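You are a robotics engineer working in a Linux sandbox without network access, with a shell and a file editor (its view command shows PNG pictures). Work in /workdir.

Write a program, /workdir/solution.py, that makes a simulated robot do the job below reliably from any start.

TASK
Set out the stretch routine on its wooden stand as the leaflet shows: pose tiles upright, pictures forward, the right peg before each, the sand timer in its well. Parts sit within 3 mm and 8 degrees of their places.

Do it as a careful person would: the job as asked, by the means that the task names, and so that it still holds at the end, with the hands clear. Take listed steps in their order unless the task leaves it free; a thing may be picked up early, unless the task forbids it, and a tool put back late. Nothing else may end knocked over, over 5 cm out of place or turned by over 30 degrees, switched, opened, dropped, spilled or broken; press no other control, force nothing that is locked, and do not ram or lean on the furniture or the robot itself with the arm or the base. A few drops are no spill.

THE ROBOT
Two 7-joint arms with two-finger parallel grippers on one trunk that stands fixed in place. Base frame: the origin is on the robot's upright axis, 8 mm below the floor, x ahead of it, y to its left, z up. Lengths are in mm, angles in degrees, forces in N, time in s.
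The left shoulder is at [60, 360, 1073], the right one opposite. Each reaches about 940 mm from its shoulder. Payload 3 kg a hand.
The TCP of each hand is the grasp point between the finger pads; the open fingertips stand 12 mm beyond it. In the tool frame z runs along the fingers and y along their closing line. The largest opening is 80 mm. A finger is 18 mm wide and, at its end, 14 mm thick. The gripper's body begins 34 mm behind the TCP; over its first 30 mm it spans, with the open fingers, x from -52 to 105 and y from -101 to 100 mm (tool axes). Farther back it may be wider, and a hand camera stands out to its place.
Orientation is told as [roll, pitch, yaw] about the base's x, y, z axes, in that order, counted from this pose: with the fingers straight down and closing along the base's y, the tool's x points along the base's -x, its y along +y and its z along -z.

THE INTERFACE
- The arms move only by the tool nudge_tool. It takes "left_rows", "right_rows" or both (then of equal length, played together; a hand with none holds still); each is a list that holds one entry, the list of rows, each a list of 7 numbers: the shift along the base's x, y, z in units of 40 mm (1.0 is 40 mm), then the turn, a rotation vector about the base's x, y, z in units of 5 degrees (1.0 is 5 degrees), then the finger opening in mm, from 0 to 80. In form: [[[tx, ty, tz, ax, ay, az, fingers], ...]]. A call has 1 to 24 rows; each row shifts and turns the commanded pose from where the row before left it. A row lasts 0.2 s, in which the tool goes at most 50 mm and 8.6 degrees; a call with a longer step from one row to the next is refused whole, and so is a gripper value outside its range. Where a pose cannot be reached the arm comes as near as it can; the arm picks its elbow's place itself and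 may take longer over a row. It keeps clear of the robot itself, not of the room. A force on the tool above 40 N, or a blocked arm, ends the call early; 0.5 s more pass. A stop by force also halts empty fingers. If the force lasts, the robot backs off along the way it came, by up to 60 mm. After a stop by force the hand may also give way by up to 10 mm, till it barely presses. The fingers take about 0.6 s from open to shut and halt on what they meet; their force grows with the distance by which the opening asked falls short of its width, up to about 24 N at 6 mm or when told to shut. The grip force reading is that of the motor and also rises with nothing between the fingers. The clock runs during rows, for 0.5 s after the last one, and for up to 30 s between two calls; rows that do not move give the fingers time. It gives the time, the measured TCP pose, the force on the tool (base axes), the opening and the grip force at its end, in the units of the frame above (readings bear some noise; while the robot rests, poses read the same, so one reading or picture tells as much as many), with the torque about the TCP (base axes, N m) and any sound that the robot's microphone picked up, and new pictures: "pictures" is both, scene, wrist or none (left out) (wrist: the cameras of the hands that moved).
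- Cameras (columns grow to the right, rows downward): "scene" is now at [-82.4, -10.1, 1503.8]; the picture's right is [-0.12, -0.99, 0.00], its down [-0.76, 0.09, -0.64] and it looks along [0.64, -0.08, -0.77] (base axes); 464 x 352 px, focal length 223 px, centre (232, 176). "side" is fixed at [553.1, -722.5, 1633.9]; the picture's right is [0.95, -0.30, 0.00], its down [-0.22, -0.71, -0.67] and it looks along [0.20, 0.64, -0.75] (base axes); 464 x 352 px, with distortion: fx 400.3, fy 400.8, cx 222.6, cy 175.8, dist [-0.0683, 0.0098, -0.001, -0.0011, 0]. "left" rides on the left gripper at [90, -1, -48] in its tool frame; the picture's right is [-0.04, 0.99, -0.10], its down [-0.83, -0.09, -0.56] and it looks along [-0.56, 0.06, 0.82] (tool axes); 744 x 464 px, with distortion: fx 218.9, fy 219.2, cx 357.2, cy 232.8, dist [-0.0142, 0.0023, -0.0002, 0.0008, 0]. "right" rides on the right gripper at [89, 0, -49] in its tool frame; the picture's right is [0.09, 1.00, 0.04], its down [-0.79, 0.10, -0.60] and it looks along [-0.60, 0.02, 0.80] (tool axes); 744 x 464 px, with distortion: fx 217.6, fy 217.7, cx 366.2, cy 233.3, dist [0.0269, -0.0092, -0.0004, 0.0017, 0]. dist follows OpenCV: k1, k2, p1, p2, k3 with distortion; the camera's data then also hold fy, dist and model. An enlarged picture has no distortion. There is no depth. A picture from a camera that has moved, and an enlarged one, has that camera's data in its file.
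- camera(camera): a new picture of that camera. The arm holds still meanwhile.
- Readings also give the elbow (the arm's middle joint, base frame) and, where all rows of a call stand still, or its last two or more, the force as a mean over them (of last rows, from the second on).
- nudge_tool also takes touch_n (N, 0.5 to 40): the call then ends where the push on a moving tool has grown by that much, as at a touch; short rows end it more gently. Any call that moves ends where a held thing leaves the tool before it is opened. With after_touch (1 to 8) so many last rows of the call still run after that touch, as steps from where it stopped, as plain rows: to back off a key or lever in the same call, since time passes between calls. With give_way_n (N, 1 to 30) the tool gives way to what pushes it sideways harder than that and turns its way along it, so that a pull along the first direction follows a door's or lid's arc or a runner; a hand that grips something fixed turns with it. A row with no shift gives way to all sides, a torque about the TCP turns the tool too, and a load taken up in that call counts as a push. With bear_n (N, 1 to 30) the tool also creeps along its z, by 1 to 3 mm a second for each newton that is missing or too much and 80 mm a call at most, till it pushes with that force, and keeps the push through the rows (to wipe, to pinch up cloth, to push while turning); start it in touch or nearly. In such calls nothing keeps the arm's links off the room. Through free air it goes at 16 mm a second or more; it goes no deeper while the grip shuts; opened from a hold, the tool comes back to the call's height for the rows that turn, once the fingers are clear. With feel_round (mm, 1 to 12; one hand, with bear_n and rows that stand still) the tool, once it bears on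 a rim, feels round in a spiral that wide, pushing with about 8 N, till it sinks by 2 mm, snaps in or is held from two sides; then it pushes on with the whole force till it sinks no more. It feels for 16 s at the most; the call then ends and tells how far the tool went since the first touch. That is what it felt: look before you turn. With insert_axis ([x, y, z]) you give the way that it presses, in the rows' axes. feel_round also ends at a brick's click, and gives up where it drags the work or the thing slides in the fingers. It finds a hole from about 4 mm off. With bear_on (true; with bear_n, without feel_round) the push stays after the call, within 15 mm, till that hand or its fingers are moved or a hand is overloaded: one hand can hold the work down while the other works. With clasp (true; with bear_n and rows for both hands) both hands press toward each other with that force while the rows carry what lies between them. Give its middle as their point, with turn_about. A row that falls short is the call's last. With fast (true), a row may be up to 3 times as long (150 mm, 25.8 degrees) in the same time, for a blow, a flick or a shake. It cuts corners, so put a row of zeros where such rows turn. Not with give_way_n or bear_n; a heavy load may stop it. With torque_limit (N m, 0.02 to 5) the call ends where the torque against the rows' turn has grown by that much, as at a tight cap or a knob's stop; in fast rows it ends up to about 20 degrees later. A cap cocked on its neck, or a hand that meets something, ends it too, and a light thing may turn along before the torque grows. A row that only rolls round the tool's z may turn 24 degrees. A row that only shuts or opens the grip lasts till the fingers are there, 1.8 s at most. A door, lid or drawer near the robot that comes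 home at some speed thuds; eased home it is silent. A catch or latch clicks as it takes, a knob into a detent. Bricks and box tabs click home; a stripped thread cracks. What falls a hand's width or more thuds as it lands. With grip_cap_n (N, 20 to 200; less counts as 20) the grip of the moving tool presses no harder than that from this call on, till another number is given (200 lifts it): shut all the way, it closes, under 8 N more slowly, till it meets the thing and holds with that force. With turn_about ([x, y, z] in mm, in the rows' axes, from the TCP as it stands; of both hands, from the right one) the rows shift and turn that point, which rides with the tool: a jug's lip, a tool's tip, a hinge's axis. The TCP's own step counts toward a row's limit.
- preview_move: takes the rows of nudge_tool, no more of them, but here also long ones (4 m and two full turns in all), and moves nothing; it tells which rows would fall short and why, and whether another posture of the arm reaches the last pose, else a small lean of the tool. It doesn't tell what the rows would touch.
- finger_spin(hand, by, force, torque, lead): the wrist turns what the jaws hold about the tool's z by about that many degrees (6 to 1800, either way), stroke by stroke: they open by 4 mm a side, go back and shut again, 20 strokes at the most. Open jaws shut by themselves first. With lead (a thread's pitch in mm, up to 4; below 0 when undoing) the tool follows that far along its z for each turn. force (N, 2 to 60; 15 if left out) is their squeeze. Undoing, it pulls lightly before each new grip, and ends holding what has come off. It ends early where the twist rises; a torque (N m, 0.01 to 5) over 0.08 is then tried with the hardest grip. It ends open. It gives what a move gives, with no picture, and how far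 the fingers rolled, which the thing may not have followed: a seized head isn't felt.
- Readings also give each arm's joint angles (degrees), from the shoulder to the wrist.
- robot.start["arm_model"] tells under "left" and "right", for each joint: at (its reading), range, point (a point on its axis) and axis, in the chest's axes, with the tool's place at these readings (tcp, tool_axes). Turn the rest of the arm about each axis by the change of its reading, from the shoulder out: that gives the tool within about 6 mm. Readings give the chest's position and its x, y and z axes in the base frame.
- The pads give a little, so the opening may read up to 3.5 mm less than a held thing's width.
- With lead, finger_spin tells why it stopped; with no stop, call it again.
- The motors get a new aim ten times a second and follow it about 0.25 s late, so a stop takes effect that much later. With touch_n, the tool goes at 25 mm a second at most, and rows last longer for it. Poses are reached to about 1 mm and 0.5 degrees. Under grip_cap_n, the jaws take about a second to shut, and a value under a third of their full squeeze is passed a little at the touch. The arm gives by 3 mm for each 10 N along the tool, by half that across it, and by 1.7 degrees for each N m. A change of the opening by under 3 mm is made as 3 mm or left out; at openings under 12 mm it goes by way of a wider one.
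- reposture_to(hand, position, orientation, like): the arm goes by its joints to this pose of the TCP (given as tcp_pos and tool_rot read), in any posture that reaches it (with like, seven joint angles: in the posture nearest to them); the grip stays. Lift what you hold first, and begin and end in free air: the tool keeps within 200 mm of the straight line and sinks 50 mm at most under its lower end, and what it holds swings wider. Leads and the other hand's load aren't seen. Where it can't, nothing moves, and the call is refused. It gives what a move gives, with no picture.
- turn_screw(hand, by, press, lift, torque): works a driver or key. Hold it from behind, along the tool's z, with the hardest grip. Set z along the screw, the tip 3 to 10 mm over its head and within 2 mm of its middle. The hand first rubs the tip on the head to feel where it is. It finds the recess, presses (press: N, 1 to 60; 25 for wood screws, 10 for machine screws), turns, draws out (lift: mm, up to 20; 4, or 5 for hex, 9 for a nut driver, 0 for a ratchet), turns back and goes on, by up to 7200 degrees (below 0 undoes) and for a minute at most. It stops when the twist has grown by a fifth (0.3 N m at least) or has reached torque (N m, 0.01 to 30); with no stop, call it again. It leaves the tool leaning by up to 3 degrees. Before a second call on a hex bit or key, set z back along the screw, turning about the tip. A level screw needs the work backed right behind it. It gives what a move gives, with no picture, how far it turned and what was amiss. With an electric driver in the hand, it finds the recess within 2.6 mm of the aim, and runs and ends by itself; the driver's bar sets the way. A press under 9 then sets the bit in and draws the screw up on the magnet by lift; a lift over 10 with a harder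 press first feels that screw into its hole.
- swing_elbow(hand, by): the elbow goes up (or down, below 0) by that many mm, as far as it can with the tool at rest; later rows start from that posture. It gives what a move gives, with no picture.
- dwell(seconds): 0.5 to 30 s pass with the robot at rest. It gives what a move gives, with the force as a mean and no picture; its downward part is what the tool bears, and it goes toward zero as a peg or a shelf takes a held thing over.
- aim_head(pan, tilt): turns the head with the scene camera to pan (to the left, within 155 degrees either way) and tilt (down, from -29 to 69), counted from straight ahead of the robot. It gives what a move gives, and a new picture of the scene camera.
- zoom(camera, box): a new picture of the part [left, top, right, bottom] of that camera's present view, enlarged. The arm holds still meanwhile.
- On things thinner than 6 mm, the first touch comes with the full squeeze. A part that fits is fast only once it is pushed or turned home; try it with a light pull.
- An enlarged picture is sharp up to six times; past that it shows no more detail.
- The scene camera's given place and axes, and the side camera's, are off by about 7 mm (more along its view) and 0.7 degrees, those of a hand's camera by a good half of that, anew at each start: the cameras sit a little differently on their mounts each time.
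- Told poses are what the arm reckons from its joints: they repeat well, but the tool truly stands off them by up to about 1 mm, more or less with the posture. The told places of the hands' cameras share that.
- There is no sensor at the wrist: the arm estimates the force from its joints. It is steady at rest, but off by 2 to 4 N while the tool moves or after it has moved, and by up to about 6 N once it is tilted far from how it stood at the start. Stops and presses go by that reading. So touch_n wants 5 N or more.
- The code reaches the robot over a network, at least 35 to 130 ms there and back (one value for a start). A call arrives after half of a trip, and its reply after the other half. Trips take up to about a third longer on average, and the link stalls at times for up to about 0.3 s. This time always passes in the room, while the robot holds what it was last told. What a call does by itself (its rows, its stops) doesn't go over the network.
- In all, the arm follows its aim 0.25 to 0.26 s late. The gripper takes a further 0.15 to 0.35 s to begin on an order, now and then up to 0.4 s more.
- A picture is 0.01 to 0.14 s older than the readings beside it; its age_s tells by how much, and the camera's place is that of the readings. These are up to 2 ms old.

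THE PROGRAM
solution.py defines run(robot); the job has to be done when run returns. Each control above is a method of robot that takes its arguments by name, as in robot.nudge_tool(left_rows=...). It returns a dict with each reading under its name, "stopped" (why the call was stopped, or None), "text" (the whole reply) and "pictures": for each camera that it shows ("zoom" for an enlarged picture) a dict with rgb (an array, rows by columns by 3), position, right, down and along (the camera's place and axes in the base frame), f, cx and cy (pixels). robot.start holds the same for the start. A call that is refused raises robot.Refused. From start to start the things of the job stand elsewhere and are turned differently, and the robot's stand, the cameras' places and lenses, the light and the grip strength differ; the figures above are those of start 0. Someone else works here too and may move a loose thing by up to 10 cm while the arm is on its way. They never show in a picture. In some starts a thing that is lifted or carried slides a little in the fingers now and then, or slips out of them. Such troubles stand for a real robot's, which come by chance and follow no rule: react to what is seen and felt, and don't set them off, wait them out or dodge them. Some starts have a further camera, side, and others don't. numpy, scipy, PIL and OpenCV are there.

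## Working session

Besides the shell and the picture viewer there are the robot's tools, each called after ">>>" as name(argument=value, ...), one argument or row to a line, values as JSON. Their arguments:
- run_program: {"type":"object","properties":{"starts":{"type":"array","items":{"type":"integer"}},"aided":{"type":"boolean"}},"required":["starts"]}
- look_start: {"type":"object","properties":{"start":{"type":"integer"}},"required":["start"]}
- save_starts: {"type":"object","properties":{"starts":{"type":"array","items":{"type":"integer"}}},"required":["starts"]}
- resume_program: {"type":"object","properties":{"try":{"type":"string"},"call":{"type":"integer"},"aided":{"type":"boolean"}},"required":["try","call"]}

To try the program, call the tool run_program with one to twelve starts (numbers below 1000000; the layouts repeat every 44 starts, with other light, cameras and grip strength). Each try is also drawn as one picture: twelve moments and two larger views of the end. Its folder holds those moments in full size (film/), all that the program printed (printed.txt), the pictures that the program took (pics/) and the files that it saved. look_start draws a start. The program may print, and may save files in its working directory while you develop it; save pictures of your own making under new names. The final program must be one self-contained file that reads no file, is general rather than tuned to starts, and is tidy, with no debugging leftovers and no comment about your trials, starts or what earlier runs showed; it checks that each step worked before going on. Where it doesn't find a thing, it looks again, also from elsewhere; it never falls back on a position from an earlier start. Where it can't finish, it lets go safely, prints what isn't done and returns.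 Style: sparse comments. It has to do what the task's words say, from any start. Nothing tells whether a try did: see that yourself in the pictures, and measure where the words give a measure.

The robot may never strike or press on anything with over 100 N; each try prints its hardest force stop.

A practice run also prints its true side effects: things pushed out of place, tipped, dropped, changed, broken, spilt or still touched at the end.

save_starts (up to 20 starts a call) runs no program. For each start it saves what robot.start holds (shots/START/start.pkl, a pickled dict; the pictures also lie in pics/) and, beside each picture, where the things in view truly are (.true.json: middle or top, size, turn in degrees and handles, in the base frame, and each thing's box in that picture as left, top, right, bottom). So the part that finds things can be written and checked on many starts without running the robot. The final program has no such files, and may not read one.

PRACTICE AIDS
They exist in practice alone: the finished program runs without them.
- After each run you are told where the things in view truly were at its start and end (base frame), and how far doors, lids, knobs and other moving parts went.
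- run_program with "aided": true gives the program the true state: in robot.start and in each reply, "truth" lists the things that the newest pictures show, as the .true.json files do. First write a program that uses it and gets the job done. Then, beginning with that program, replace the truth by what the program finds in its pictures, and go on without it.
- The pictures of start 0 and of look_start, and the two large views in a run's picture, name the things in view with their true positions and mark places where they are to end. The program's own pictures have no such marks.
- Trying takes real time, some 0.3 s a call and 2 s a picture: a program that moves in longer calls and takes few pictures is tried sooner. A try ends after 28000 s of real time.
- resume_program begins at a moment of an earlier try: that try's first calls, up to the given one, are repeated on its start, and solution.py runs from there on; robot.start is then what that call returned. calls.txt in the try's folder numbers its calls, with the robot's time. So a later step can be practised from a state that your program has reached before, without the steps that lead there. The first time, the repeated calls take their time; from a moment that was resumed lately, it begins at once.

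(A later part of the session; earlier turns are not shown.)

```bash
cd /workdir && cat src/f_arm.py src/g_plan.py
```

```text
# ---------------------------------------------------------------- the arms

TOOL_DOWN = np.diag([-1.0, 1.0, -1.0, 1.0])
UPPER_ARM, FOREARM, WRIST_OFFSET, TOOL_LENGTH = 326.5, 392.5, 88, 207
REST_JOINTS = [10, -38, -26, 146, -18, 70, -96]


def swing_of(tools):
    """The rotation vector that leans the fingers from straight down to where they point."""
    along = tools[..., :3, 2]
    return unit(np.cross(-UP, along)) * angle(-UP, along)[..., None]


def across(vectors, axes):
    return unit(vectors - axes * np.sum(vectors * axes, -1, keepdims=True))


class Arm:
    def __init__(self, robot, name):
        self.robot, self.name, self.camera = robot, name, Camera(robot, name)
        self.side = 1 if name == 'left' else -1
        self.shoulder = np.add(robot.start['chest position'],
                               robot.start['arm_model'][name]['point'][0])
        self.rest = level(400, 500 * self.side, 1100, -90 * self.side) @ TOOL_DOWN
        self.read(robot.start)
        self.aim, self.opening = self.pose, 80.0
        self.part = self.held = self.apparent = self.taken = None

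    def read(self, reply):
        turn = Rotation.from_euler('xyz', reply[self.name + '_tool_rot'], degrees=True)
        self.pose = pose(reply[self.name + '_tcp_pos'], turn.as_rotvec(degrees=True)) @ TOOL_DOWN
        self.width = reply[self.name + '_width']
        self.joints = np.array(reply[self.name + '_joint angles'])
        self.force = np.array(reply[self.name + '_force'])  # dev

    def twist_of(self, tools):
        """The turn about the fingers, counted the way that this wrist can wind."""
        yaw = yaw_of(pose(turn=-swing_of(tools)) @ tools @ TOOL_DOWN)
        return self.side * ((self.side * yaw + 255) % 360 - 255)

    def to_wrist(self, tools):
        along = tools[..., :3, 2]
        flange = tools[..., :3, 3] - TOOL_LENGTH * along - self.shoulder
        return flange - WRIST_OFFSET * across(flange, along)

    def spare_reach(self, tools):
        return UPPER_ARM + FOREARM - norm(self.to_wrist(tools))

    def within_reach(self, tool, spare):
        while self.spare_reach(tool) < spare:
            tool = shifted(tool, across(self.shoulder - tool[:3, 3], UP))
        return tool

    def strain(self, tools):
        """How awkward each of the poses is with the elbow up; infinite where it is out of reach."""
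        spare = np.minimum(self.spare_reach(tools), self.spare_reach(shifted(tools, 50 * UP)))
        span, way = norm(self.to_wrist(tools))[:, None], unit(self.to_wrist(tools))
        dip = np.arccos(((FOREARM ** 2 + span ** 2 - UPPER_ARM ** 2) / (2 * FOREARM * span)).clip(-1, 1))
        forearm = way * np.cos(dip) - across(UP, way) * np.sin(dip)
        local = np.einsum('ni,nij->nj', forearm, tools[:, :3, :3])
        roll = angle(across(tools[:, :3, 2], forearm), across(-UP, forearm))
        bend = angle(local, UP)
        wound = (self.side * np.degrees(np.arctan2(local[:, 1], -local[:, 0])) + 135) % 360 - 180
        possible = ((spare > 4) & (abs(wound) < 150) & (tools[:, 2, 2] < -0.1)
                    & (abs(self.side * self.twist_of(tools) + 75) < 165))
        strain = ((1 - spare / 25).clip(0) ** 2 + (1 - bend / 20).clip(0)
                  + (roll / 100 - 1).clip(0) * 2 + (abs(wound) / 135 - 1).clip(0) * 5
                  + (tools[:, 2, 2] + 0.4).clip(0) * 12 + 0.05 * (1 - tools[:, 0, 0]))
        return np.where(possible, strain, np.inf)

    def between(self, start, end, step=40):
        """Poses a row apart that lead from start to end, slower at both ends."""
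        first, last = (np.r_[tool[:3, 3], swing_of(tool), self.twist_of(tool)]
                       for tool in (start, end))
        change = last - first
        rows = max(norm(change[:3]) / step, (norm(change[3:6]) + abs(change[6])) / 8, 1)
        shares = np.cumsum([0.4] + [1] * int(np.ceil(rows - 0.8)) + [0.4])
        values = first + change * (shares / shares[-1])[:, None]
        return list(pose(values[:, :3], values[:, 3:6]) @ level(0, 0, 0, values[:, 6]) @ TOOL_DOWN)

    def path(self, stops, step=40):
        tools = []
        for start, end in zip((self.aim, *stops), stops):
            if abs(end - start).max() > 1e-3:
                tools += self.between(start, end, step) + [end]
        return tools or [self.aim]

    def rows(self, tools):
        rows = [[*((b[:3, 3] - a[:3, 3]) / 40).tolist(), *(turn_of(b @ inverse(a)) / 5).tolist(),
                 float(self.opening)] for a, b in zip([self.aim] + tools, tools)]
        return {self.name + '_rows': [rows]}

    def reaches(self, *stops):
        tools = []
        for start, end in zip((self.aim, *stops), stops):
            way = self.between(start, end)
            tools += way[::-int(np.ceil(len(way) / (24 // len(stops))))][::-1]
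        return 'fall short' not in self.robot.preview_move(**self.rows(tools))['text']

    def play(self, tools, **options):
        """Goes through the poses, one a row; tells why it stopped early, or None."""
        for first in range(0, len(tools), 24):
            batch = tools[first:first + 24]
            reply = self.robot.nudge_tool(**self.rows(batch), **options)
            self.read(reply)
            self.aim = batch[-1]
            stopped = reply['stopped'] or ('out of reach' if self.miss() > 8 else None)
            if stopped:
                self.aim = self.pose
                break
        if self.part and self.width < self.opening + 3:
            lost, self.part = self.part, None
            raise Trouble(f'the {lost} has slipped out of the fingers')
        return stopped

    def miss(self):
        off = inverse(self.aim) @ self.pose
        return max(norm(off[:3, 3]), 1.5 * norm(turn_of(off)))

    def go(self, *stops, step=40):
        """Goes through free air by way of the stops."""
        for _ in range(2):
            if stopped := self.play(self.path(stops, step)):
                raise Trouble(f'the {self.name} arm did not get there: {stopped}')
            if self.miss() < 1:
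                # Each arrival scatters a little, so the reckoned aim follows the readings slowly.
                off = inverse(self.aim) @ self.pose
                self.aim = self.aim @ pose(0.3 * off[:3, 3], 0.3 * turn_of(off))
                return
            self.aim, stops = self.pose, stops[-1:]

    def feel(self, target, force):
        """Goes slowly to the target or till it pushes with the force; tells how far is left."""
        way = unit(target[:3, 3] - self.aim[:3, 3])
        self.play(self.path([target], step=4), touch_n=force)
        return (target[:3, 3] - self.pose[:3, 3]) @ way

    def wiggle(self):
        """Presses the held part down lightly while shifting and turning it to and fro."""
        foot = pose((self.pose @ self.held)[:3, 3])
        x, y, yaw = np.sin(np.outer((2, 1, 3), np.linspace(0, 2 * np.pi, 22)))
        self.play(list(foot @ level(1.5 * x, 1.5 * y, -3, 3 * yaw) @ inverse(foot) @ self.pose))

    def set_fingers(self, opening):
        """Opens or shuts the fingers, and stops pressing down."""
        self.opening = float(np.clip(opening, 0, 80))
        self.play([shifted(self.aim, max(self.pose[2, 3] - self.aim[2, 3], 0) * UP)] * 2)

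    def rests(self):
        return norm(self.aim[:3, 3] - self.rest[:3, 3]) < 5

    def unwind(self):
        """From free air, brings the joints back to their usual posture at rest."""
        if not self.rests() or abs(self.joints - REST_JOINTS).max() > 50:
            with suppress(self.robot.Refused):
                self.read(self.robot.reposture_to(hand=self.name, position=self.rest[:3, 3].tolist(),
                                                  orientation=[0, 0, -90 * self.side], like=REST_JOINTS))
                self.aim = self.pose

    def look(self):
        view = self.camera.look()
        view.hand = placed(finger_boxes(self.width + 4) + PALM_BOXES[:2], self.pose)
        return view


# ---------------------------------------------------------------- choosing grips and stopovers

FINGER_PLAY, SQUEEZE, ASKEW = 6, 8, 8


@dataclass
class Grips:
    """Ways to hold a part: the tool's pose on it, the width and a cost for each."""
    poses: np.ndarray
    widths: np.ndarray
    costs: np.ndarray

    def __getitem__(self, index):
        return Grips(self.poses[index], self.widths[index], self.costs[index])


def leaning(lean):
    """From a frame midway between the pads, with y along their closing line, to the tool."""
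    return pose(turn=np.multiply.outer(lean, (0, -1, 0))) @ level(0, 0, 3, 180) @ TOOL_DOWN


def usual_grips(*families):
    """Where a part is thinner than the fingers are wide, shallow grips take it off a top."""
    grips = []
    for frame, width, radius, leans, cost in families:
        for lean in sorted({*leans, *np.negative(leans)}):
            corner = 9 * (abs(np.cos(np.radians(lean))) + abs(np.sin(np.radians(lean))))
            ease = cost + min(((lean - 28) / 55) ** 2, 0.7)
            depths = [(0, ease)] if abs(lean) <= 90 else []
            if abs(lean) >= 40 and radius < 20:
                depths.append((-np.sign(lean) * max(corner + 1.2 - radius, 0), ease + 1.2))
            grips += [(frame @ pose((back, 0, 0)) @ leaning(lean), width, price)
                      for back, price in depths]
    return Grips(*map(np.array, zip(*grips)))


def random_grips(kind, count=15000):
    """Grips all over a part, for one that lies where the usual ones do not fit."""
    grips = []
    for height, turn, width, spread in PINCHES[kind]:
        shares = RANDOM.uniform(-1, 1, (count, 3)) * (1, 0, 1)
        spins, leans = RANDOM.uniform(0, 360, (2, count))
        poses = pose(height * UP, turn) @ pose(shares * spread) @ leaning(leans)
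        costs = 2.5 + np.sum(shares ** 4, 1)
        for boxes, room in ((PALM_BOXES, 4), (finger_boxes(width + 4), 1.9)):
            costs[gaps(poses, boxes, kind.boxes, room)[0]] = np.inf
        grips.append((level(0, 0, 0, spins * (kind is not TILE)) @ poses, np.full(count, width), costs))
    return Grips(*map(np.concatenate, zip(*grips)))


GRIPS = {
    TILE: usual_grips(*[(level(0, 0, 0, yaw) @ frame, *rest) for yaw in (0, 180) for frame, *rest in (
        (pose((0, 0, 47)), 52, 4, (0, 10, 20, 30, 40, 48, 60), 0),
        (pose((0, 0, 53)), 52, 4, (0, 10, 20, 30, 39, 48, 60), 0.15),
        (pose((0, 0, 58)), 52, 4, (0, 10, 20, 30, 40, 48, 60, 75), 0.3),
        (pose((0, 0, 65)), 52, 4, (0, 10, 20, 30, 39, 48, 60), 0.7),
        (pose((0, 0, 38)), 52, 4, (60, 75, 90, 110, 130), 0.3),
        (pose((0, 0, 52), (0, 0, 90)), 8, 26, (0,), 1.5),
        (pose((0, 0, 60), (0, 0, 90)), 8, 26, (30, 60, 90), 2),
        (pose((0, 0, 36), (90, 0, 0)), 72, 4, (60, 90, 120), 1.5))]),
    PEG: usual_grips((pose((0, 0, 25)), 14, 7, (0, 10, 20, 30, 38), 0),
                     (pose((0, 0, 29)), 14, 7, (0, 10, 20, 30, 38, 45, 55, 65, 75, 90), 0.1),
                     (pose((0, 0, 24)), 14, 7, (90, 110, 130), 0.2),
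                     (pose((0, 0, 17), (90, 0, 0)), 34, 7, (60, 90, 120), 1.5)),
    TIMER: usual_grips((pose((0, 0, 68)), 26, 13, (0, 15, 30, 45, 60, 75, 90, 120), 0))}
PINCHES = {TILE: [(36, (0, 0, 0), 52, (10, 0, 36)), (36, (90, 0, 0), 72, (10, 0, 26)),
                  (36, (0, 0, 90), 8, (28, 0, 38))],
           PEG: [(24, (0, 0, 0), 14, (7, 0, 12)), (17, (90, 0, 0), 34, (7, 0, 7)),
                 (2, (0, 0, 0), 8, (7, 0, 5))],
           TIMER: [(height, (0, 0, 0), 26, (7, 0, 12)) for height in (10, 70)]}


@dataclass
class Move:
    """The next step for a part: a grip with what is left to do from each seat, or a drag."""
    cost: float
    part: Part
    arm: Arm
    tool: np.ndarray
    held: np.ndarray = None
    width: float = 0
    goals: list = None
    onward: dict = None
    drag: np.ndarray = None


def approach(part, tools):
    """The way back from a grip that takes the open fingers clear of the part."""
    way = across(UP, tools[..., :3, 1])
    top = (apply(part.pose, part.kind.corners) @ way.T).max(0)
    return way * (top + 27 - np.sum(tools[..., :3, 3] * way, -1))[..., None]


class Planner:
    """Finds the cheapest chain of grips and stopovers that brings a part to its goal.

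    The toll is what it costs to have another part in the way.
    """

    def __init__(self, scene, arms, mishaps, toll=np.inf):
        self.scene, self.arms, self.mishaps, self.toll = scene, arms, mishaps, toll

    def obstacles(self, part, bulky=False):
        fixed = self.scene.furniture() + self.scene.keep_outs(None if bulky else part)
        return (fixed, np.inf), (self.scene.others(part), self.toll)

    def hand_costs(self, part, tools, widths):
        """What it costs each arm to have its hand at each of the poses, fingers open."""
        costs = np.full((len(self.arms), len(tools)), np.inf)
        down = tools[:, 2, 2] < 0
        if down.any():
            costs[:, down] = [arm.strain(tools[down]) for arm in self.arms]
        for width in np.unique(widths):
            fingers = finger_boxes(min(width + FINGER_PLAY, 80))
            for boxes, least, room in ((fingers, 0.2, 2.5), (PALM_BOXES + CAMERA_BOXES, 2, 9)):
                crowding = np.zeros(len(tools))
                for obstacles, toll in self.obstacles(part, bulky=boxes is not fingers):
                    chosen = np.nonzero((widths == width) & np.isfinite(costs).any(0))[0]
                    index, gap = gaps(tools[chosen], boxes, obstacles, room)
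                    np.maximum.at(crowding, chosen[index], (1 - gap.clip(0) / room) ** 2)
                    np.add.at(costs.T, chosen[index[gap < least]], toll)
                costs += crowding
        for arm, tool, price in self.mishaps:
            alike = ((norm(tools[:, :3, 3] - tool[:3, 3]) < 15)
                     & (abs(tools - tool)[:, :3, :3].max((1, 2)) < 0.22))
            costs[self.arms.index(arm), alike] += price
        return costs

    def opening(self, move):
        """As wide an opening as there is room for round a part that is to be taken."""
        for play in range(16, FINGER_PLAY - 1, -2):
            fingers = placed(finger_boxes(move.width + play), move.tool)
            if not touching(fingers, self.scene.solids(move.part), within=1.5):
                break
        return min(move.width + play, 80)

    def grip_costs(self, part, places, grips):
        """The costs of holding the part, by arm, place, spin and grip, and the tool's poses."""
        tools = np.array(places)[:, None, None] @ part.kind.spins[:, None] @ grips.poses
        costs = self.hand_costs(part, tools.reshape(-1, 4, 4), np.resize(grips.widths, tools.size // 16))
        return costs.reshape((-1,) + tools.shape[:3]), tools

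    def best_grip(self, part, later):
        """The cheapest move with a usual grip, given what each arm's grips will cost later."""
        grips = GRIPS[part.kind]
        costs, tools = self.grip_costs(part, [part.pose], grips)
        costs = costs[:, 0] + later[:, None] + grips.costs + 1
        arm, spin, grip = np.unravel_index(costs.argmin(), costs.shape)
        return Move(costs.min(), part, self.arms[arm], tools[0, spin, grip], inverse(grips.poses[grip]),
                    grips.widths[grip])

    def rescue_grip(self, part, onward):
        """The cheapest move with any grip; it may be a little askew, as the pads align the part."""
        grips = random_grips(part.kind)
        askew = RANDOM.uniform(-ASKEW, ASKEW, (len(grips.costs), 3)) * (1, 0, 1)
        tools = part.pose @ grips.poses @ pose(turn=askew)
        costs = self.hand_costs(part, tools, grips.widths) + grips.costs + norm(askew) / 10 + 1
        fit = np.nonzero(np.isfinite(costs).any(0) & (abs(tools[:, 2, 1]) < 0.8))[0]
        for share in (0.3, 0.6, 1):
            before = shifted(tools[fit], share * approach(part, tools[fit]))
            fit = fit[np.isfinite(self.hand_costs(part, before, grips.widths[fit])).any(0)]
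        fit = fit[np.argsort(costs.min(0)[fit])[:60]]
        if not len(fit):
            return None
        later = self.grip_costs(part, [seat.pose for seat in onward], grips[fit])[0].min(2)
        costs = costs[:, fit] + (later + np.array([*onward.values()])[:, None]).min(1)
        arm, best = np.unravel_index(costs.argmin(), costs.shape)
        grip = grips[fit[best]]
        return Move(costs.min(), part, self.arms[arm], tools[fit[best]], inverse(grip.poses), grip.widths)

    def onward(self, part, goals, stopovers):
        """What the rest of the way costs with each arm's grips, and from each useful seat."""
        seats, grips = goals + [seat for seat in stopovers if seat not in goals], GRIPS[part.kind]
        there = self.grip_costs(part, [seat.pose for seat in seats], grips)[0].min(2)
        tolls = np.array([0.1 if seat.depth else 1.2 if seat.rest in (1, 2) else 3 for seat in seats])
        rest = np.where(np.arange(len(seats)) < len(goals), tolls - 0.1, np.inf)
        for _ in range(6):
            later = (there + rest[:, None]).min(1)
            rest = np.minimum(rest, (there + later[:, None] + grips.costs + 1).min((0, 2)) + tolls)
        return later, {seat: cost for seat, cost in zip(seats, rest) if np.isfinite(cost)}

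    def plan(self, part, goals):
        """Tries a direct move, then stopovers, then any grip, till a move is good enough."""
        goals = [goal for goal in goals if np.isfinite(self.toll) or self.scene.is_free(goal, part)]
        if not goals:
            return None
        for choice, enough in enumerate((2.3, 5.5, 12)):
            later, onward = self.onward(part, goals, self.scene.stopovers(part, choice))
            move = self.best_grip(part, later)
            if move.cost < enough:
                break
        else:
            if not self.scene.socket_of(part) and (rescue := self.rescue_grip(part, onward)):
                move = min(move, rescue, key=lambda move: move.cost)
        return replace(move, goals=goals, onward=onward) if np.isfinite(move.cost) else None

    def choose(self, pairs):
        """Of the pairs of goal and parts, a move for the first that is easy, else for the easiest."""
        moves = []
        for goal, parts in pairs:
            moves += filter(None, (self.plan(part, [goal]) for part in parts))
            if any(move.cost < (7.5 if move.part.pose[2, 2] > 0.9 else 16) for move in moves):
                break
        return min(moves, key=lambda move: move.cost, default=None)

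    def aside(self, part, space):
        """A move that takes a part out of the space."""
        return self.plan(part, [seat for seat in self.scene.stopovers(part)
                                if not touching(placed(part.kind.boxes, seat.pose), space, within=10)
                                and (not seat.rest or part.pose[2, 2] < 0.9)])

    def put(self, move, held, onward):
        """The best seat for a part as it is held: the cost, the seat and the part's spin on it."""
        seats, spins = list(onward), move.part.kind.spins
        tools = np.array([seat.pose @ spins @ inverse(held) for seat in seats]).reshape(-1, 4, 4)
        costs = self.hand_costs(move.part, tools, np.full(len(tools), move.width))
        costs = costs[self.arms.index(move.arm)].reshape(len(seats), -1)
        costs += np.array(list(onward.values()))[:, None]
        seat, spin = np.unravel_index(costs.argmin(), costs.shape)
        return costs.min(), seats[seat], spins[spin]

    def space(self, move):
        """The boxes that a move needs to have free."""
        _, seat, spin = self.put(move, move.held, move.onward)
        boxes = hand_boxes(move.width + FINGER_PLAY)
        return (placed(boxes, move.tool) + placed(boxes, seat.pose @ spin @ inverse(move.held))
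                + placed(move.part.kind.boxes, seat.pose))


class DragPlanner(Planner):
    """Finds where the shut fingers can press on a fallen part to draw it out of a tight place."""

    def drags(self, part):
        """The shifts that there is room for, and how bad a place each leaves the part in."""
        shifts = np.array([level(0, 0, 0, yaw)[:3, 0] * length
                           for yaw in range(0, 360, 20) for length in (25, 50, 90)])
        ends = pose(shifts) @ part.pose
        hearts = apply(inverse(self.scene.mat.pose) @ ends, [part.kind.heart])[:, 0]
        costs = norm(hearts - hearts.clip(*OPEN_GROUND)) / 50
        grips = GRIPS[part.kind]
        costs += (self.grip_costs(part, ends, grips)[0] + grips.costs).min((0, 2, 3)).clip(0, 6)
        costs[(hearts[:, 0] < -130) & (shifts[:, 0] < 0)] = np.inf
        # A part that leans on something rides up over it.
        rise = 3 + np.ptp(apply(part.pose, part.kind.corners)[:, 2]) - 2 * part.kind.half[0]
        for obstacles, toll in self.obstacles(part):
            for share in (0.33, 0.66, 1):
                poses = pose(share * shifts + min(rise, 25) * UP) @ part.pose
                costs[gaps(poses, part.kind.boxes, obstacles, within=-1)[0]] += toll
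        return shifts, costs

    def plan(self, part, goals, count=6000):
        if self.scene.socket_of(part):
            return None
        shifts, costs = self.drags(part)
        chosen = RANDOM.choice(np.argsort(costs)[:10], count)
        middle, half = part.boxes[-1]
        top = np.sign(middle[2, :3]) * (abs(middle[2, :3]) == abs(middle[2, :3]).max())
        spots = apply(middle, half * np.where(top, top, RANDOM.uniform(-0.7, 0.7, (count, 3)) * (half > 13)))
        swings = RANDOM.uniform(-40, 40, (count, 3)) * (1, 1, 0)
        tools = pose(turn=swings) @ level(0, 0, 0, RANDOM.uniform(0, 360, count)) @ TOOL_DOWN
        tips = apply(tools, grid((-8, 8), (-12, 12), [12]))
        tools = shifted(tools, spots - tips[np.arange(count), (tips @ middle[:3, :3] @ top).argmin(1)])
        # The part follows best where the fingers lead it, near the line through its middle.
        lever = np.cross(spots - middle[:3, 3], unit(shifts[chosen]))[:, 2]
        costs = costs[chosen] + abs(lever) / 15 + norm(swings) / 60
        costs = costs + np.max([self.hand_costs(part, shifted(tools, by), np.zeros(count)) for by in
                                (25 * UP, 0, shifts[chosen] / 2, shifts[chosen])], axis=0)
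        arm, best = np.unravel_index(costs.argmin(), costs.shape)
        move = Move(costs.min(), part, self.arms[arm], tools[best], drag=shifts[chosen[best]])
        return move if np.isfinite(move.cost) else None

    def space(self, move):
        boxes = placed(hand_boxes(FINGER_PLAY), move.tool) + move.part.boxes
        return [solid for share in (0, 0.5, 1) for solid in placed(boxes, pose(share * move.drag))]
```

```bash
cd /workdir && sed -n 1,270p src/h_job.py
```

```text
# ---------------------------------------------------------------- the job

# Where the left hand takes pictures from (the right one mirrored): x, y, z, lean and twist.
CALIBRATION_POSTS = [(50, 0, 140, 15, 0), (0, 70, 140, 25, -90), (-20, 0, 140, 10, -180),
                     (30, 0, 135, 50, -180)]
SURVEY_POSTS = [(110, 140, 150, 30, -180), (-40, 60, 150, 30, -180), (-140, 190, 150, 30, -180)]
SEATED = (2.5, 6)
PECKS = [(0, 0), (1.6, 0), (-1.6, 0), (0, 1.6), (0, -1.6), (3.2, 0), (-3.2, 0)]


class Job:
    def __init__(self, robot):
        self.robot = robot
        self.arms = [Arm(robot, name) for name in ('left', 'right')]
        self.head = Camera(robot, 'scene')
        self.scene = self.planner = None
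        self.goals, self.mishaps, self.doubted, self.put_aside = {}, [], [], []
        self.setbacks, self.impasses = Counter(), 0

    # Moving about

    def way(self, arm, *ends, opening=None):
        """Stops that lead to above each of the ends, every leg just over what lies under it."""
        obstacles = self.scene.solids() + self.scene.keep_outs() if self.scene else []
        bodies = [(hand_boxes(arm.width), 10)]
        if opening is not None:
            bodies.append((finger_boxes(opening), 10))
        if arm.part:
            bodies.append((placed(arm.part.kind.boxes, arm.held), 10 if arm.part.kind is PEG else 16))
        stops = []
        for leg in zip((arm.aim, *ends), ends):
            for height in min(tool[2, 3] for tool in leg) + np.arange(0, 240, 8):
                first, last = (arm.within_reach(shifted(tool, max(height - tool[2, 3], 0) * UP), 3)
                               for tool in leg)
                tools = np.array([first] + arm.between(first, last, 15))
                if not any(len(gaps(shifted(tools, -sag * UP), boxes, obstacles, 8)[0])
                           for boxes, sag in bodies[::-1]):
                    break
            stops += [first, last]
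        return stops

    def travel(self, arm, end):
        arm.go(*self.way(arm, end), end)

    def low_way(self, arm, end):
        """A way for a load: low over the open ground before the stand, and turning it there."""
        mat, tools = self.scene.mat.pose, np.array([arm.aim, end])
        if norm((end - arm.aim)[:2, 3]) < 80 and norm(turn_of(inverse(end) @ arm.aim)) < 20:
            return self.way(arm, end)
        hearts = apply(inverse(mat) @ tools @ arm.held, [arm.part.kind.heart])[:, 0]
        return self.way(arm, *shifted(tools, (hearts.clip(*OPEN_GROUND) - hearts) @ mat[:3, :3].T), end)

    def park(self, but=None):
        for arm in self.arms:
            if arm is not but and not arm.rests():
                try:
                    self.travel(arm, arm.rest)
                except Trouble:
                    arm.go(arm.within_reach(shifted(arm.pose, (arm.rest - arm.pose)[2, 3] * UP), 40))
                arm.unwind()

    def look_from(self, arm, frame, post):
        x, y, z, lean, twist = post
        tool = frame @ pose((x, y * arm.side, z), (0, -lean, 0)) @ level(0, 0, 0, twist * arm.side)
        self.park(but=arm)
        with suppress(Trouble):
            self.travel(arm, arm.within_reach(tool @ TOOL_DOWN, 25))
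        return arm.look()

    # Looking things over

    def find_stand_by_head(self):
        for pan, tilt in ((0, 40), (0, 50), (18, 40), (-18, 40)):
            wide = View(self.robot.aim_head(pan=pan, tilt=tilt)['pictures']['scene'], self.head)
            middle = np.array([750, 10 * pan, 810])
            view = self.head.zoom(wide, middle + grid((-150, 300), (-400, 400), [20]))
            stand = find_stand(view, (*middle, 0), (180, 220, 25, 12))
            if stand is not None:
                return stand
        raise Trouble('the stand is not to be seen')

    def head_views(self, frame):
        self.park()
        wide = self.head.look()
        return [self.head.zoom(wide, apply(frame, grid((-160, 150), (-10 * side, 340 * side), (0, 70))))
                for side in (1, -1)]

    def calibrate_cameras(self):
        self.park()
        stand = self.find_stand_by_head()
        views = self.head_views(stand)
        sightings = [(view, find_digits(view, stand, [])) for view in views]
        for arm, post in itertools.product(self.arms, CALIBRATION_POSTS):
            views.append(self.look_from(arm, stand, post))
            seen = find_stand(views[-1], (*stand[:3, 3], yaw_of(stand)), (45, 36, 25, 3))
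            if seen is not None:
                sightings.append((views[-1], find_digits(views[-1], seen, [])))
        cameras = [self.head] + [arm.camera for arm in self.arms]
        stand = calibrate(sightings, [camera.mount for camera in cameras], stand)
        bare = apply(stand, grid((-60, -50, -40), np.arange(-130, 150, 10), [0]))
        for camera in cameras:
            camera.grey = np.median(np.concatenate(
                [sample(view.rgb, view.project(bare[view.sees(bare, placed(STAND.boxes, stand))]))
                 for view in views if view.camera is camera]), axis=0)
        note('calibrated', stand, {c.name: (c.mount, c.grey) for c in cameras}, [len(d) for _, d in sightings])
        self.scene = Scene(stand)
        self.planner = Planner(self.scene, self.arms, self.mishaps)

    def leaflet_views(self):
        mat = self.scene.mat.pose
        self.park()
        for spread in (270, 420):
            yield self.head.zoom(self.head.look(), apply(mat, grid((250, 450), (-spread, spread), (0, 280))))
        for arm in self.arms:
            yield self.look_from(arm, mat, (0, 0, 170, 25, 0))

    def read_routine(self):
        for view in self.leaflet_views():
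            routine = read_leaflet(view, apply(self.scene.mat.pose, (350, 0, 130)))
            if routine:
                tiles = [Part(TILE, colour, figure=figure) for colour, figure, _ in routine]
                pegs, timer = [Part(PEG, colour) for _, _, colour in routine], [Part(TIMER, 'white')]
                self.scene.parts = tiles + timer + pegs
                self.goals = {seat: part.colour for parts in (tiles, pegs, timer)
                              for seat, part in zip(self.scene.sockets[parts[0].kind], parts)}
                return
        raise Trouble('the leaflet cannot be read')

    def survey(self, retry):
        """Takes pictures from all round, from other places in a retry, and finds everything anew."""
        scene = self.scene
        posts = SURVEY_POSTS + retry * RANDOM.uniform(-15, 15, (3, 5)) * (1, 1, 0, 0, 0)
        views = [self.look_from(arm, scene.mat.pose, post)
                 for arm in sorted(self.arms, key=Arm.rests) for post in posts]
        views += self.head_views(scene.mat.pose)
        scene.move(scene.stand, follow_stand(views, scene.stand.pose, scene.others()))
        scene.find(views, least=0.48 - 0.02 * retry)
        for fixture in scene.racks + [scene.strip]:
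            fixture.pose = refine(fixture, fixture.pose, views, scene.solids(fixture), ON_A_TOP)
        note('survey', [(str(p), p.pose) for p in scene.parts + scene.fixtures])

    def check_place(self, part, view):
        """Makes sure that a part is still where it was, as far as the view shows that place."""
        shifts, blockers = grid(*[np.arange(-12, 13, 1.5)] * 2, [0]), self.scene.solids(part)
        poses, near = pose(shifts) @ part.pose, norm(shifts) < 3.1
        hits, counts = np.add(evidence(part, poses, [view], blockers),
                              edge_evidence(part, poses, view, blockers))
        scores = hits / (counts + 10)
        note('there', str(part), counts[near].min(), scores[near].max(), scores.max(), view.mm_per_pixel(part.pose[:3, 3]))
        if counts[near].min() > 40 and scores[near].max() < max(0.3, scores.max() - 0.12):
            # A doubt is raised once for each place; if the survey finds the part there, that holds.
            if not any(norm(part.pose[:3, 3] - place) < 3 for place in self.doubted):
                self.doubted.append(part.pose[:3, 3])
                raise Trouble(f'the {part} does not seem to be where it was')

    # Taking and putting

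    def reach_for(self, move, opening):
        """Brings the hand to just above the part and looks at it; gives the corrected tool pose."""
        arm, part, scene, rise = move.arm, move.part, self.scene, approach(move.part, move.tool)
        grip, above = inverse(part.pose) @ move.tool, shifted(move.tool, rise)
        self.park(but=arm)
        first, last = self.way(arm, above, opening=opening)
        arm.go(first)
        arm.set_fingers(opening)
        arm.go(last, above)
        view = arm.look()
        for other in scene.parts:
            if other is part or (other.boxes and not scene.socket_of(other)
                                 and norm(other.pose[:3, 3] - arm.pose[:3, 3]) < 200):
                self.check_place(other, view)
        turnable = part.kind is TILE or abs(part.pose[2, 2]) < 0.9
        part.pose = refine(part, part.pose, [view], scene.solids(part),
                           (2, 2, 0.2, 0.2, 0.2, 3 if turnable else 0.01))
        note('seen', str(part), part.pose)
        arm.go(shifted(part.pose @ grip, rise - 8 * unit(rise)))
        return part.pose @ grip

    def drag(self, move):
        arm = move.arm
        note('drag', str(move.part), move.cost, arm.name, move.tool, move.drag)
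        self.setbacks[move.part] += 1
        self.mishaps.append((arm, move.tool, 1))
        short = arm.feel(shifted(self.reach_for(move, 0), -6 * UP), 6)
        note('pressed', short, arm.force)
        if 1 < short < 10:
            arm.play([shifted(arm.pose, -2 * UP)] * 2)
            short = arm.feel(shifted(arm.aim, move.drag), 14)
            note('dragged', short, arm.force)
        arm.go(shifted(arm.aim, 25 * UP), step=10)

    def grasp(self, move):
        arm, part, rise = move.arm, move.part, approach(move.part, move.tool)
        opening = self.planner.opening(move)
        tool = self.reach_for(move, opening)
        short = arm.feel(tool, 8)
        if short > 3:
            arm.go(shifted(arm.aim, rise))
            raise Trouble(f'the hand met something on its way to the {part}')
        arm.set_fingers(move.width - SQUEEZE)
        note('gripped', str(part), short, arm.width, arm.force)
        if not -4 < arm.width - move.width < 2:
            arm.set_fingers(opening)
            arm.go(shifted(arm.aim, rise), step=8)
            raise Trouble(f'the fingers did not get hold of the {part}')
        off = inverse(arm.pose) @ tool
        arm.held = pose(off[:3, 3] * (1, 0, 1), turn_of(off) * (0, 1, 0)) @ move.held
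        arm.part, arm.taken, part.pose = part, arm.pose, None

    def take(self, move):
        """Lifts the part, unless the arm cannot reach both ends of the move or the hold is poor."""
        arm, (_, seat, spin) = move.arm, self.planner.put(move, move.held, move.onward)
        stops = [shifted(move.tool, approach(move.part, move.tool)), move.tool,
                 seat.pose @ spin @ inverse(move.held)]
        note('move', str(move.part), move.cost, arm.name, move.width, move.tool, str(seat.fixture), seat.pose)
        self.park(but=arm)
        if not arm.reaches(*stops):
            self.mishaps.append((arm, stops[2 if arm.reaches(*stops[:2]) else 1], np.inf))
            note('unreachable')
            return False
        self.grasp(move)
        origin = arm.pose @ arm.held
        shifts = grid(*[np.arange(-1.5, 1.6, 0.5)] * 3)
        guesses = pose(shifts) @ arm.held
        scores = closeness(arm.part, arm.pose @ guesses, self.close_up(arm, arm.look()),
                           self.scene.solids())
        arm.apparent = guesses[np.argmax(scores - 0.01 * norm(shifts) ** 2)]
        note('reference', str(arm.part), arm.pose @ arm.held, arm.pose @ arm.apparent)
        # What sticks in a fixture is drawn out along itself.
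        buried = touching(placed(move.part.kind.boxes, origin), self.scene.furniture(), within=-5)
        way = origin[:3, 2] * np.sign(origin[2, 2] + 0.3) if buried else UP
        stuck = arm.feel(shifted(arm.aim, 22 * way), 9) > 3
        if not stuck and self.holds_well(arm, move):
            return True
        note('regrip', stuck)
        self.mishaps.append((arm, move.tool, 0.3))
        arm.feel(shifted(arm.taken, -2 * UP), 7)
        if not stuck and (arm.pose @ arm.held)[2, 3] > origin[2, 3] + 3:
            # It does not go back, and would topple if it were let go.
            note('carry on')
            arm.go(shifted(arm.aim, 10 * UP), step=7)
            return True
        self.let_go(arm, origin)
        if stuck or not self.scene.socket_of(move.part):
            raise Trouble(f'the {move.part} could not be lifted safely')
        return False

    def holds_well(self, arm, move):
        self.check_hold(arm, arm.look())
        pads, before = (apply(inverse(held), 3 * UP) for held in (arm.held, move.held))
        return norm(pads - before) < 5 or (abs(pads - arm.part.kind.heart) < arm.part.kind.half).all()

    @staticmethod
    def close_up(arm, view):
        if arm.part.kind is not PEG:
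            return view
        return arm.camera.zoom(view, apply(arm.pose @ arm.held, grid((-20, 20), (-20, 20), (-14, 40))))

    def check_hold(self, arm, view):
        """Notes how the part has slid between the fingers; downward is the likeliest way."""
        view, blockers = self.close_up(arm, view), self.scene.solids()
        slides = grid(np.arange(-22, 23), [0], np.arange(-22, 23))
        slides = slides[norm(slides) < (12 if arm.part.kind is PEG else 30)]
        downs = unit(np.linspace(-arm.taken[2, :3], -arm.pose[2, :3], 9) * (1, 0, 1))
        along = slides @ downs.T
        askew = np.sqrt((norm(slides) ** 2 - abs(along).max(1) ** 2).clip(0))
        doubt = 0.035 + 0.08 * (along.max(1) < 0) + 0.06 * (askew - 0.8).clip(0, 2)
        scores = closeness(arm.part, arm.pose @ pose(slides) @ arm.apparent, view, blockers)
```

```bash
cd /workdir && sed -n 270,520p src/h_job.py; cat src/dev_tail.py; cat build.py
```

```text
        scores = closeness(arm.part, arm.pose @ pose(slides) @ arm.apparent, view, blockers)
        least = 4.5 if arm.part.kind is TILE else 2.1
        slide = slides[np.argmax(scores - doubt * (norm(slides) > least))]
        if norm(slide) > least:
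            arm.held, arm.apparent = shifted(arm.held, slide), shifted(arm.apparent, slide)
        note('hold', str(arm.part), arm.pose @ arm.held, slide, scores[norm(slides) < 2.1].max(), scores.max())

    def check_seat(self, seat, view, load):
        """Measures where the seat's fixture stands, by the same picture as the part in the hand."""
        scene, fixture = self.scene, seat.fixture
        blockers = scene.solids(fixture) + load
        if fixture is scene.stand:
            digits = find_digits(view, fixture.pose, blockers)
            note('digits', list(digits))
            if len(digits) >= 2:
                scene.move(fixture, fit_stand(view, digits, fixture.pose, (2, 2, 0.7, 0.5)))
            elif not digits and len(find_digits(view, fixture.pose, blockers, 36)) >= 2:
                raise Trouble('the stand does not seem to be where it was')
        elif seat.depth:
            scene.move(fixture, refine(fixture, fixture.pose, [view], blockers, ON_A_TOP))
        note('seat', str(fixture), fixture.pose)

    def line_up(self, arm, seat, spin):
        """Brings the part to just above its seat; gives the tool's pose that seats it."""
        tool = seat.pose @ spin @ inverse(arm.held)
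        arm.go(*self.low_way(arm, shifted(tool, (seat.depth + 20) * UP)))
        for _ in range(4):
            view = arm.look()
            self.check_hold(arm, view)
            self.check_seat(seat, view, placed(arm.part.kind.boxes, arm.pose @ arm.held))
            tool = seat.pose @ spin @ inverse(arm.held)
            above = shifted(tool, (seat.depth + 6) * UP)
            off = arm.pose[:3, 3] - above[:3, 3]
            arm.go(shifted(above, np.clip(off[2], 0, 18) * UP), step=15)
            if norm(off) < 3:
                break
            if off[2] > 3 and arm.feel(above, 8) > 3:
                raise Trouble(f'the {arm.part} met something above its seat')
        return tool

    def lower(self, arm, seat, tool):
        """Lowers the part into its seat; where it meets the rim, it tries again a little aside."""
        sideways = across(tool[:3, 1], UP)
        for onward, aside in PECKS if seat.depth else PECKS[:1]:
            target = shifted(tool, onward * np.cross(sideways, UP) + aside * sideways - 2 * UP)
            if onward or aside:
                lifted = shifted(arm.pose, 3 * UP)
                arm.go(lifted, shifted(target, (lifted[2, 3] - target[2, 3]) * UP))
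            short = arm.feel(target, 12 if seat.depth else 7) - 2
            note('lower', onward, aside, short, arm.force)
            if 2.5 < short < seat.depth - 0.5:
                arm.wiggle()
                short = arm.feel(target, 15) - 2
                note('lower', onward, aside, short, arm.force)
            if short < -1.2:
                short += arm.feel(shifted(target, -18 * UP), 7) - 18
                note('lower', onward, aside, short, arm.force)
            if short < (seat.depth - 6 if seat.depth else 8):
                return
        raise Trouble(f'the {arm.part} does not go into its seat')

    def put(self, move):
        """Seats the part; where that fails it goes elsewhere, and all is looked over anew."""
        arm, onward, trouble, failed = move.arm, move.onward, None, []
        for _ in range(3):
            cost, seat, spin = self.planner.put(move, arm.held, onward)
            try:
                if np.isfinite(cost):
                    self.lower(arm, seat, self.line_up(arm, seat, spin))
                    note('put', str(move.part), True, arm.force)
                    self.let_go(arm, seat.pose @ spin)
            except Trouble as failure:
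                note('put', str(move.part), False, arm.force)
                trouble = failure
                if arm.part:
                    failed.append(seat.fixture)
                    self.mishaps.append((arm, seat.pose @ spin @ inverse(arm.held), 2))
                    arm.go(shifted(arm.aim, 22 * UP), step=7)
            if not arm.part:
                break
            seats = self.scene.stopovers(move.part)
            costs = self.planner.onward(move.part, move.goals, seats)[1]
            onward = {seat: costs.get(seat, 20) + 10 * (seat.fixture in failed) for seat in seats}
        if trouble or arm.part:
            raise trouble or Trouble(f'there is no seat for the {move.part}')

    def set_down(self, arm):
        """Puts what the hand holds down as it is, on a free spot near the middle of the mat."""
        scene, part = self.scene, arm.part
        corners, spots = apply(arm.pose @ arm.held, part.kind.corners), scene.spots()[::23]
        tools = pose(spots - (*corners.mean(0)[:2], corners[:, 2].min())) @ arm.pose
        for height in range(0, 60, 10):
            tools = shifted(tools, min(height, 10) * UP)
            costs = self.planner.hand_costs(part, tools, np.full(len(tools), arm.width))
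            costs = costs[self.arms.index(arm)] + norm(spots - apply(scene.mat.pose, (-50, 0, 0))) / 100
            costs[gaps(shifted(tools, 12 * UP) @ arm.held, part.kind.boxes, scene.solids(), 8)[0]] += 10
            if np.isfinite(costs.min()):
                self.travel(arm, shifted(tools[costs.argmin()], 20 * UP))
                arm.feel(shifted(tools[costs.argmin()], -(height + 10) * UP), 7)
                return self.let_go(arm, arm.pose @ arm.held)
        raise Trouble(f'there is no room for the {part}')

    @staticmethod
    def let_go(arm, at):
        part, arm.part = arm.part, None
        part.pose = at
        arm.set_fingers(arm.opening + SQUEEZE + FINGER_PLAY)
        arm.go(shifted(arm.aim, approach(part, arm.aim)), step=10)

    def slide_stand(self, handle, by):
        """Slides the stand along its x; the tile in the given slot serves as a handle."""
        stand, tile = self.scene.stand, self.holder(handle)
        shift, slack = by * stand.pose[:3, 0], 5 * np.sign(by) * stand.pose[:3, 0]
        ends = shifted(tile.pose @ GRIPS[TILE].poses, shift + slack)
        move = self.planner.best_grip(tile, np.array([arm.strain(ends) for arm in self.arms]))
        if np.isinf(move.cost):
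            raise Trouble('the stand cannot be taken hold of')
        self.mishaps.append((move.arm, move.tool, 0.2))
        self.grasp(move)
        arm, start = move.arm, move.arm.aim
        short = arm.feel(shifted(start, shift + slack), 25)
        shift *= np.clip(1 - (short - 2) / abs(by), 0, 1)
        note('slid', by, short, arm.force)
        arm.go(shifted(start, shift), step=4)
        self.scene.move(stand, shifted(stand.pose, shift))
        self.let_go(arm, handle.pose)

    # The whole

    def holder(self, goal):
        """The part that sits rightly in a goal, if any."""
        for part in self.scene.parts:
            if (part.kind is goal.kind and part.colour == self.goals[goal] and part.pose is not None
                    and (goal.misfit(part.pose) < SEATED).all()):
                return part
        return None

    def open_goals(self, but=()):
        """The goals that are still to be filled, each with the parts that could fill it."""
        holders = {goal: self.holder(goal) for goal in self.goals}
        loose = [part for part in self.scene.parts
                 if part.pose is not None and part not in (*holders.values(), *but)]
        return [(goal, [part for part in loose if part.kind is goal.kind and part.colour == colour])
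                for goal, colour in self.goals.items() if not holders[goal]]

    def make_room(self, space, but=None):
        """A move that takes one of the parts in the space out of it, if there is one."""
        for part in self.scene.parts:
            if part is not but and self.put_aside.count(part) < 3 and touching(part.boxes, space, 2):
                if move := self.planner.aside(part, space):
                    self.put_aside.append(part)
                    return move
        return None

    def next_move(self, first=None):
        """A grip, else a move that makes room for one, else the same for a drag."""
        given_up = [part for part, count in self.setbacks.items() if count >= 10]
        pairs = sorted(self.open_goals(self.put_aside + given_up), key=lambda pair: pair[0] is not first)
        stubborn = [(goal, [part for part in parts if self.setbacks[part] in (4, 7)])
                    for goal, parts in pairs]
        for kind, chosen in (DragPlanner, stubborn), (Planner, pairs), (DragPlanner, pairs):
            if move := kind(self.scene, self.arms, self.mishaps).choose(chosen):
                return move
            lenient = kind(self.scene, self.arms, self.mishaps, toll=3)
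            if blocked := lenient.choose(chosen):
                space = lenient.space(blocked)
                if not touching(self.scene.others(blocked.part), space, within=-0.5):
                    return blocked
                if move := self.make_room(space, but=blocked.part):
                    return move
        return self.planner.choose(self.open_goals(given_up))

    def shortfall(self):
        """How much nearer the stand has to be for the arms to reach its back row well."""
        bare = Planner(Scene(self.scene.mat.pose), self.arms, [])
        for pull in (0, 20, 28, 36):
            bare.scene.stand.pose = self.scene.mat.pose @ pose((-pull, 0, 0))
            slots = [seat.pose for seat in bare.scene.sockets[TILE][:4]]
            costs = bare.grip_costs(self.scene.parts[0], slots, GRIPS[TILE])[0] + GRIPS[TILE].costs
            if costs.min((0, 2, 3)).max() < 0.7:
                break
        return pull

    def step(self):
        """Does the next thing that there is to do; tells whether there was any."""
        scene, handle = self.scene, self.scene.sockets[TILE][6]
        pull = self.shortfall()
        busy = any(parts for _, parts in self.open_goals())
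        # After an impasse the stand goes back, which widens the ground before it.
        off = (inverse(scene.stand.pose) @ scene.mat.pose)[0, 3] - pull * (busy and self.impasses in (0, 2))
        if not pull or abs(off) < 6:
            move = self.next_move()
        elif not self.holder(handle):
            move = self.next_move(first=handle)
        elif not (move := self.make_room([box((-32 + min(off, 0), -12), (-185, 185), (0, 24),
                                              scene.stand.pose)])):
            self.slide_stand(handle, off)
            self.survey(0)
            return True
        try:
            if move and move.drag is not None:
                self.drag(move)
                self.survey(0)
            elif move and self.take(move):
                self.put(move)
        except Trouble:
            self.setbacks[move.part] += 1
            self.mishaps.append((move.arm, move.tool, 0.5))
            raise
        self.impasses += busy and not move
        return bool(move)

    def clear_hands(self):
        for arm in self.arms:
            if arm.part:
                self.set_down(arm)

    def set_out(self):
        self.calibrate_cameras()
        self.read_routine()
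        steps = idle = 0
        for _ in range(40):
            try:
                self.clear_hands()
                self.survey(retry=idle)
                idle += 1
                if self.scene.missing() and idle < 2:
                    continue
                while steps < 90 and self.step():
                    steps, idle = steps + 1, 0
            except (Trouble, self.robot.Refused) as trouble:
                print(trouble)
                note('trouble', str(trouble))
                idle = 0
            if idle >= (4 if self.open_goals() else 1):
                return


def run(robot):
    job = Job(robot)
    for stage in (job.set_out, job.clear_hands, job.park):
        try:
            stage()
        except (Trouble, robot.Refused) as trouble:
            print(trouble)
    if not job.goals:
        print('not done: nothing has been set out')
    for goal, colour in job.goals.items():
        if not job.holder(goal):
            print(f'not done: the {colour} {goal.kind.name} is not in its place')


NOTES = []
def note(*a):
    import copy
    NOTES.append((len(LOG) - 1,) + copy.deepcopy(a))
_run = run
def run(robot):
    import pickle, time, traceback
    log = []
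    def slim(r):
        d = {k: v for k, v in r.items() if k not in ('pictures',)}
        d['pictures'] = {c: {k: v for k, v in p.items() if k != 'rgb'} for c, p in (r.get('pictures') or {}).items()}
        return d
    class Rec:
        Refused = robot.Refused
        start = robot.start
        def __getattr__(self, name):
            def call(**kw):
                t = time.time()
                if len(log) > 1500: raise RuntimeError('too many calls')
                try:
                    r = getattr(robot, name)(**kw)
                except robot.Refused as e:
                    log.append((name, kw, {'refused': str(e)}, 0)); print('REFUSED', name, e); raise
                log.append((name, kw, slim(r), time.time() - t))
                return r
            return call
    log.append(('start', {}, slim(robot.start), 0))
    globals()['LOG'] = log
    t0 = time.time()
    try:
        _run(Rec())
    except Exception:
        print('CRASH', traceback.format_exc())
    finally:
        pickle.dump(log, open('log.pkl', 'wb'))
        if 'NOTES' in globals(): pickle.dump(NOTES, open('notes.pkl', 'wb'))
        print('real', round(time.time() - t0), 'in calls', round(sum(l[3] for l in log)), 'cpu', round(time.process_time()))
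import sys,re
ORDER='a_base b_parts c_view d_see d_leaflet e_scene f_arm g_plan h_job'.split()
if __name__=='__main__':
    s=''.join(open(f'src/{f}.py').read() for f in ORDER)
    if sys.argv[1:]==['final']:
        s=''.join(l for l in s.splitlines(True) if not l.strip().startswith('note(') and not l.rstrip().endswith('# dev'))
    else:
        s+=''.join(open(f).read() for f in sys.argv[1:])+open('src/dev_tail.py').read()
    compile(s,'s','exec'); open('solution.py','w').write(s); print(len(s.splitlines()),'lines')
```

```bash
cd /workdir && cp -r src tmp/src_bak5 && awk 'length>100 && $0 !~ /^ *note\(/ {print FILENAME":"FNR":"length}' src/[a-h]_*.py | awk -F: '{c[$3>105?"gt105":"101-105"]++} END{for(k in c)print k,c[k]}'; awk 'length>104 && $0 !~ /^ *note\(/ {print FILENAME":"FNR":"length": "$0}' src/[a-h]_*.py; cat ed.py; cat tmp/t49.py
```

```text
101-105 35
gt105 5
src/d_see.py:89:109:         return norm(sample(smooth, outline.pixels + at + by) - sample(smooth, outline.pixels + at - by)) ** 2
src/e_scene.py:54:105:         return [zone for zone in placed(OTHER_THINGS, self.mat.pose) if not touching(fetched, [zone], 5)]
src/f_arm.py:60:105:         dip = np.arccos(((FOREARM ** 2 + span ** 2 - UPPER_ARM ** 2) / (2 * FOREARM * span)).clip(-1, 1))
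src/f_arm.py:159:105:                                                   orientation=[0, 0, -90 * self.side], like=REST_JOINTS))
src/g_plan.py:142:105:         costs = self.hand_costs(part, tools.reshape(-1, 4, 4), np.resize(grips.widths, tools.size // 16))
src/g_plan.py:171:106:         return Move(costs.min(), part, self.arms[arm], tools[fit[best]], inverse(grip.poses), grip.widths)
src/g_plan.py:260:109:         spots = apply(middle, half * np.where(top, top, RANDOM.uniform(-0.7, 0.7, (count, 3)) * (half > 13)))
src/h_job.py:115:109:             yield self.head.zoom(self.head.look(), apply(mat, grid((250, 450), (-spread, spread), (0, 280))))
src/h_job.py:427:105:         pairs = sorted(self.open_goals(self.put_aside + given_up), key=lambda pair: pair[0] is not first)
src/h_job.py:459:108:         off = (inverse(scene.stand.pose) @ scene.mat.pose)[0, 3] - pull * (busy and self.impasses in (0, 2))
def sub(f,a,b):
    f=f'src/{f}.py'; s=open(f).read()
    assert s.count(a)==1,(f,s.count(a),a[:60])
    open(f,'w').write(s.replace(a,b))
def block(f,a,z,b):
    """replace from a up to (not including) z"""
    f=f'src/{f}.py'; s=open(f).read()
    assert s.count(a)==1,(f,s.count(a),a[:60])
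    i=s.index(a); j=s.index(z,i+1) if z else len(s)
    open(f,'w').write(s[:i]+b+s[j:])
import sys,os,time; sys.path.insert(0,'.'); sys.path.insert(0,'tmp')
import t44,rv
from rv import *
from multiprocessing import Pool
def one(run):
    R=Run(run); F=t44.routine_of(R); sc,V=survey_of(R,R.notes('survey')[0][0]); was=[(str(p),p.pose) for p in sc.parts]
    s0=Scene(R.stand)
    for f,g in zip(sc.fixtures[2:],s0.fixtures[2:]): f.pose=g.pose
    for p in sc.parts: p.pose=None; p.figure=F.get(p.colour)
    t=time.time(); sc.find(V,.48); out=''
    for p in sc.parts:
        if p.pose is None: out+=f' | {p} MISSING'; continue
        d=min((norm(p.pose[:3,3]-P[:3,3]),norm(turn_of(inverse(P)@p.pose)) if p.kind is TILE else angle(P[:3,2],p.pose[:3,2])) for n,P in was if n==str(p))
        if d[0]>2.5 or d[1]>8: out+=f' | {p} {d[0]:.1f}mm {d[1]:.0f}deg'
        if p.certainty<.5: out+=f' | {p} cert {p.certainty:.2f}'
    return run,sc.parts[0].tint,out,time.time()-t
if __name__=='__main__':
    runs=sorted(r for r in os.listdir('runs') if r[:3] in('014','015','016','017','018')); A=np.load('tmp/hues.npy')
    res=[]
    with Pool(2) as P:
        for r in P.imap(one,runs): res.append(r); print(r[0],round(r[1]),round(r[3]),file=sys.stderr,flush=True)
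    t=np.array([r[1] for r in res]); print('tint',t.min(),t.max(),'orange',(A[:,0,1]-t).min(),(A[:,0,1]-t).max(),'yellow',(A[:,0,2]-t).min(),(A[:,0,2]-t).max(),'time',np.mean([r[3] for r in res]))
    for r in res:
        if r[2]: print(r[0],r[2])
```

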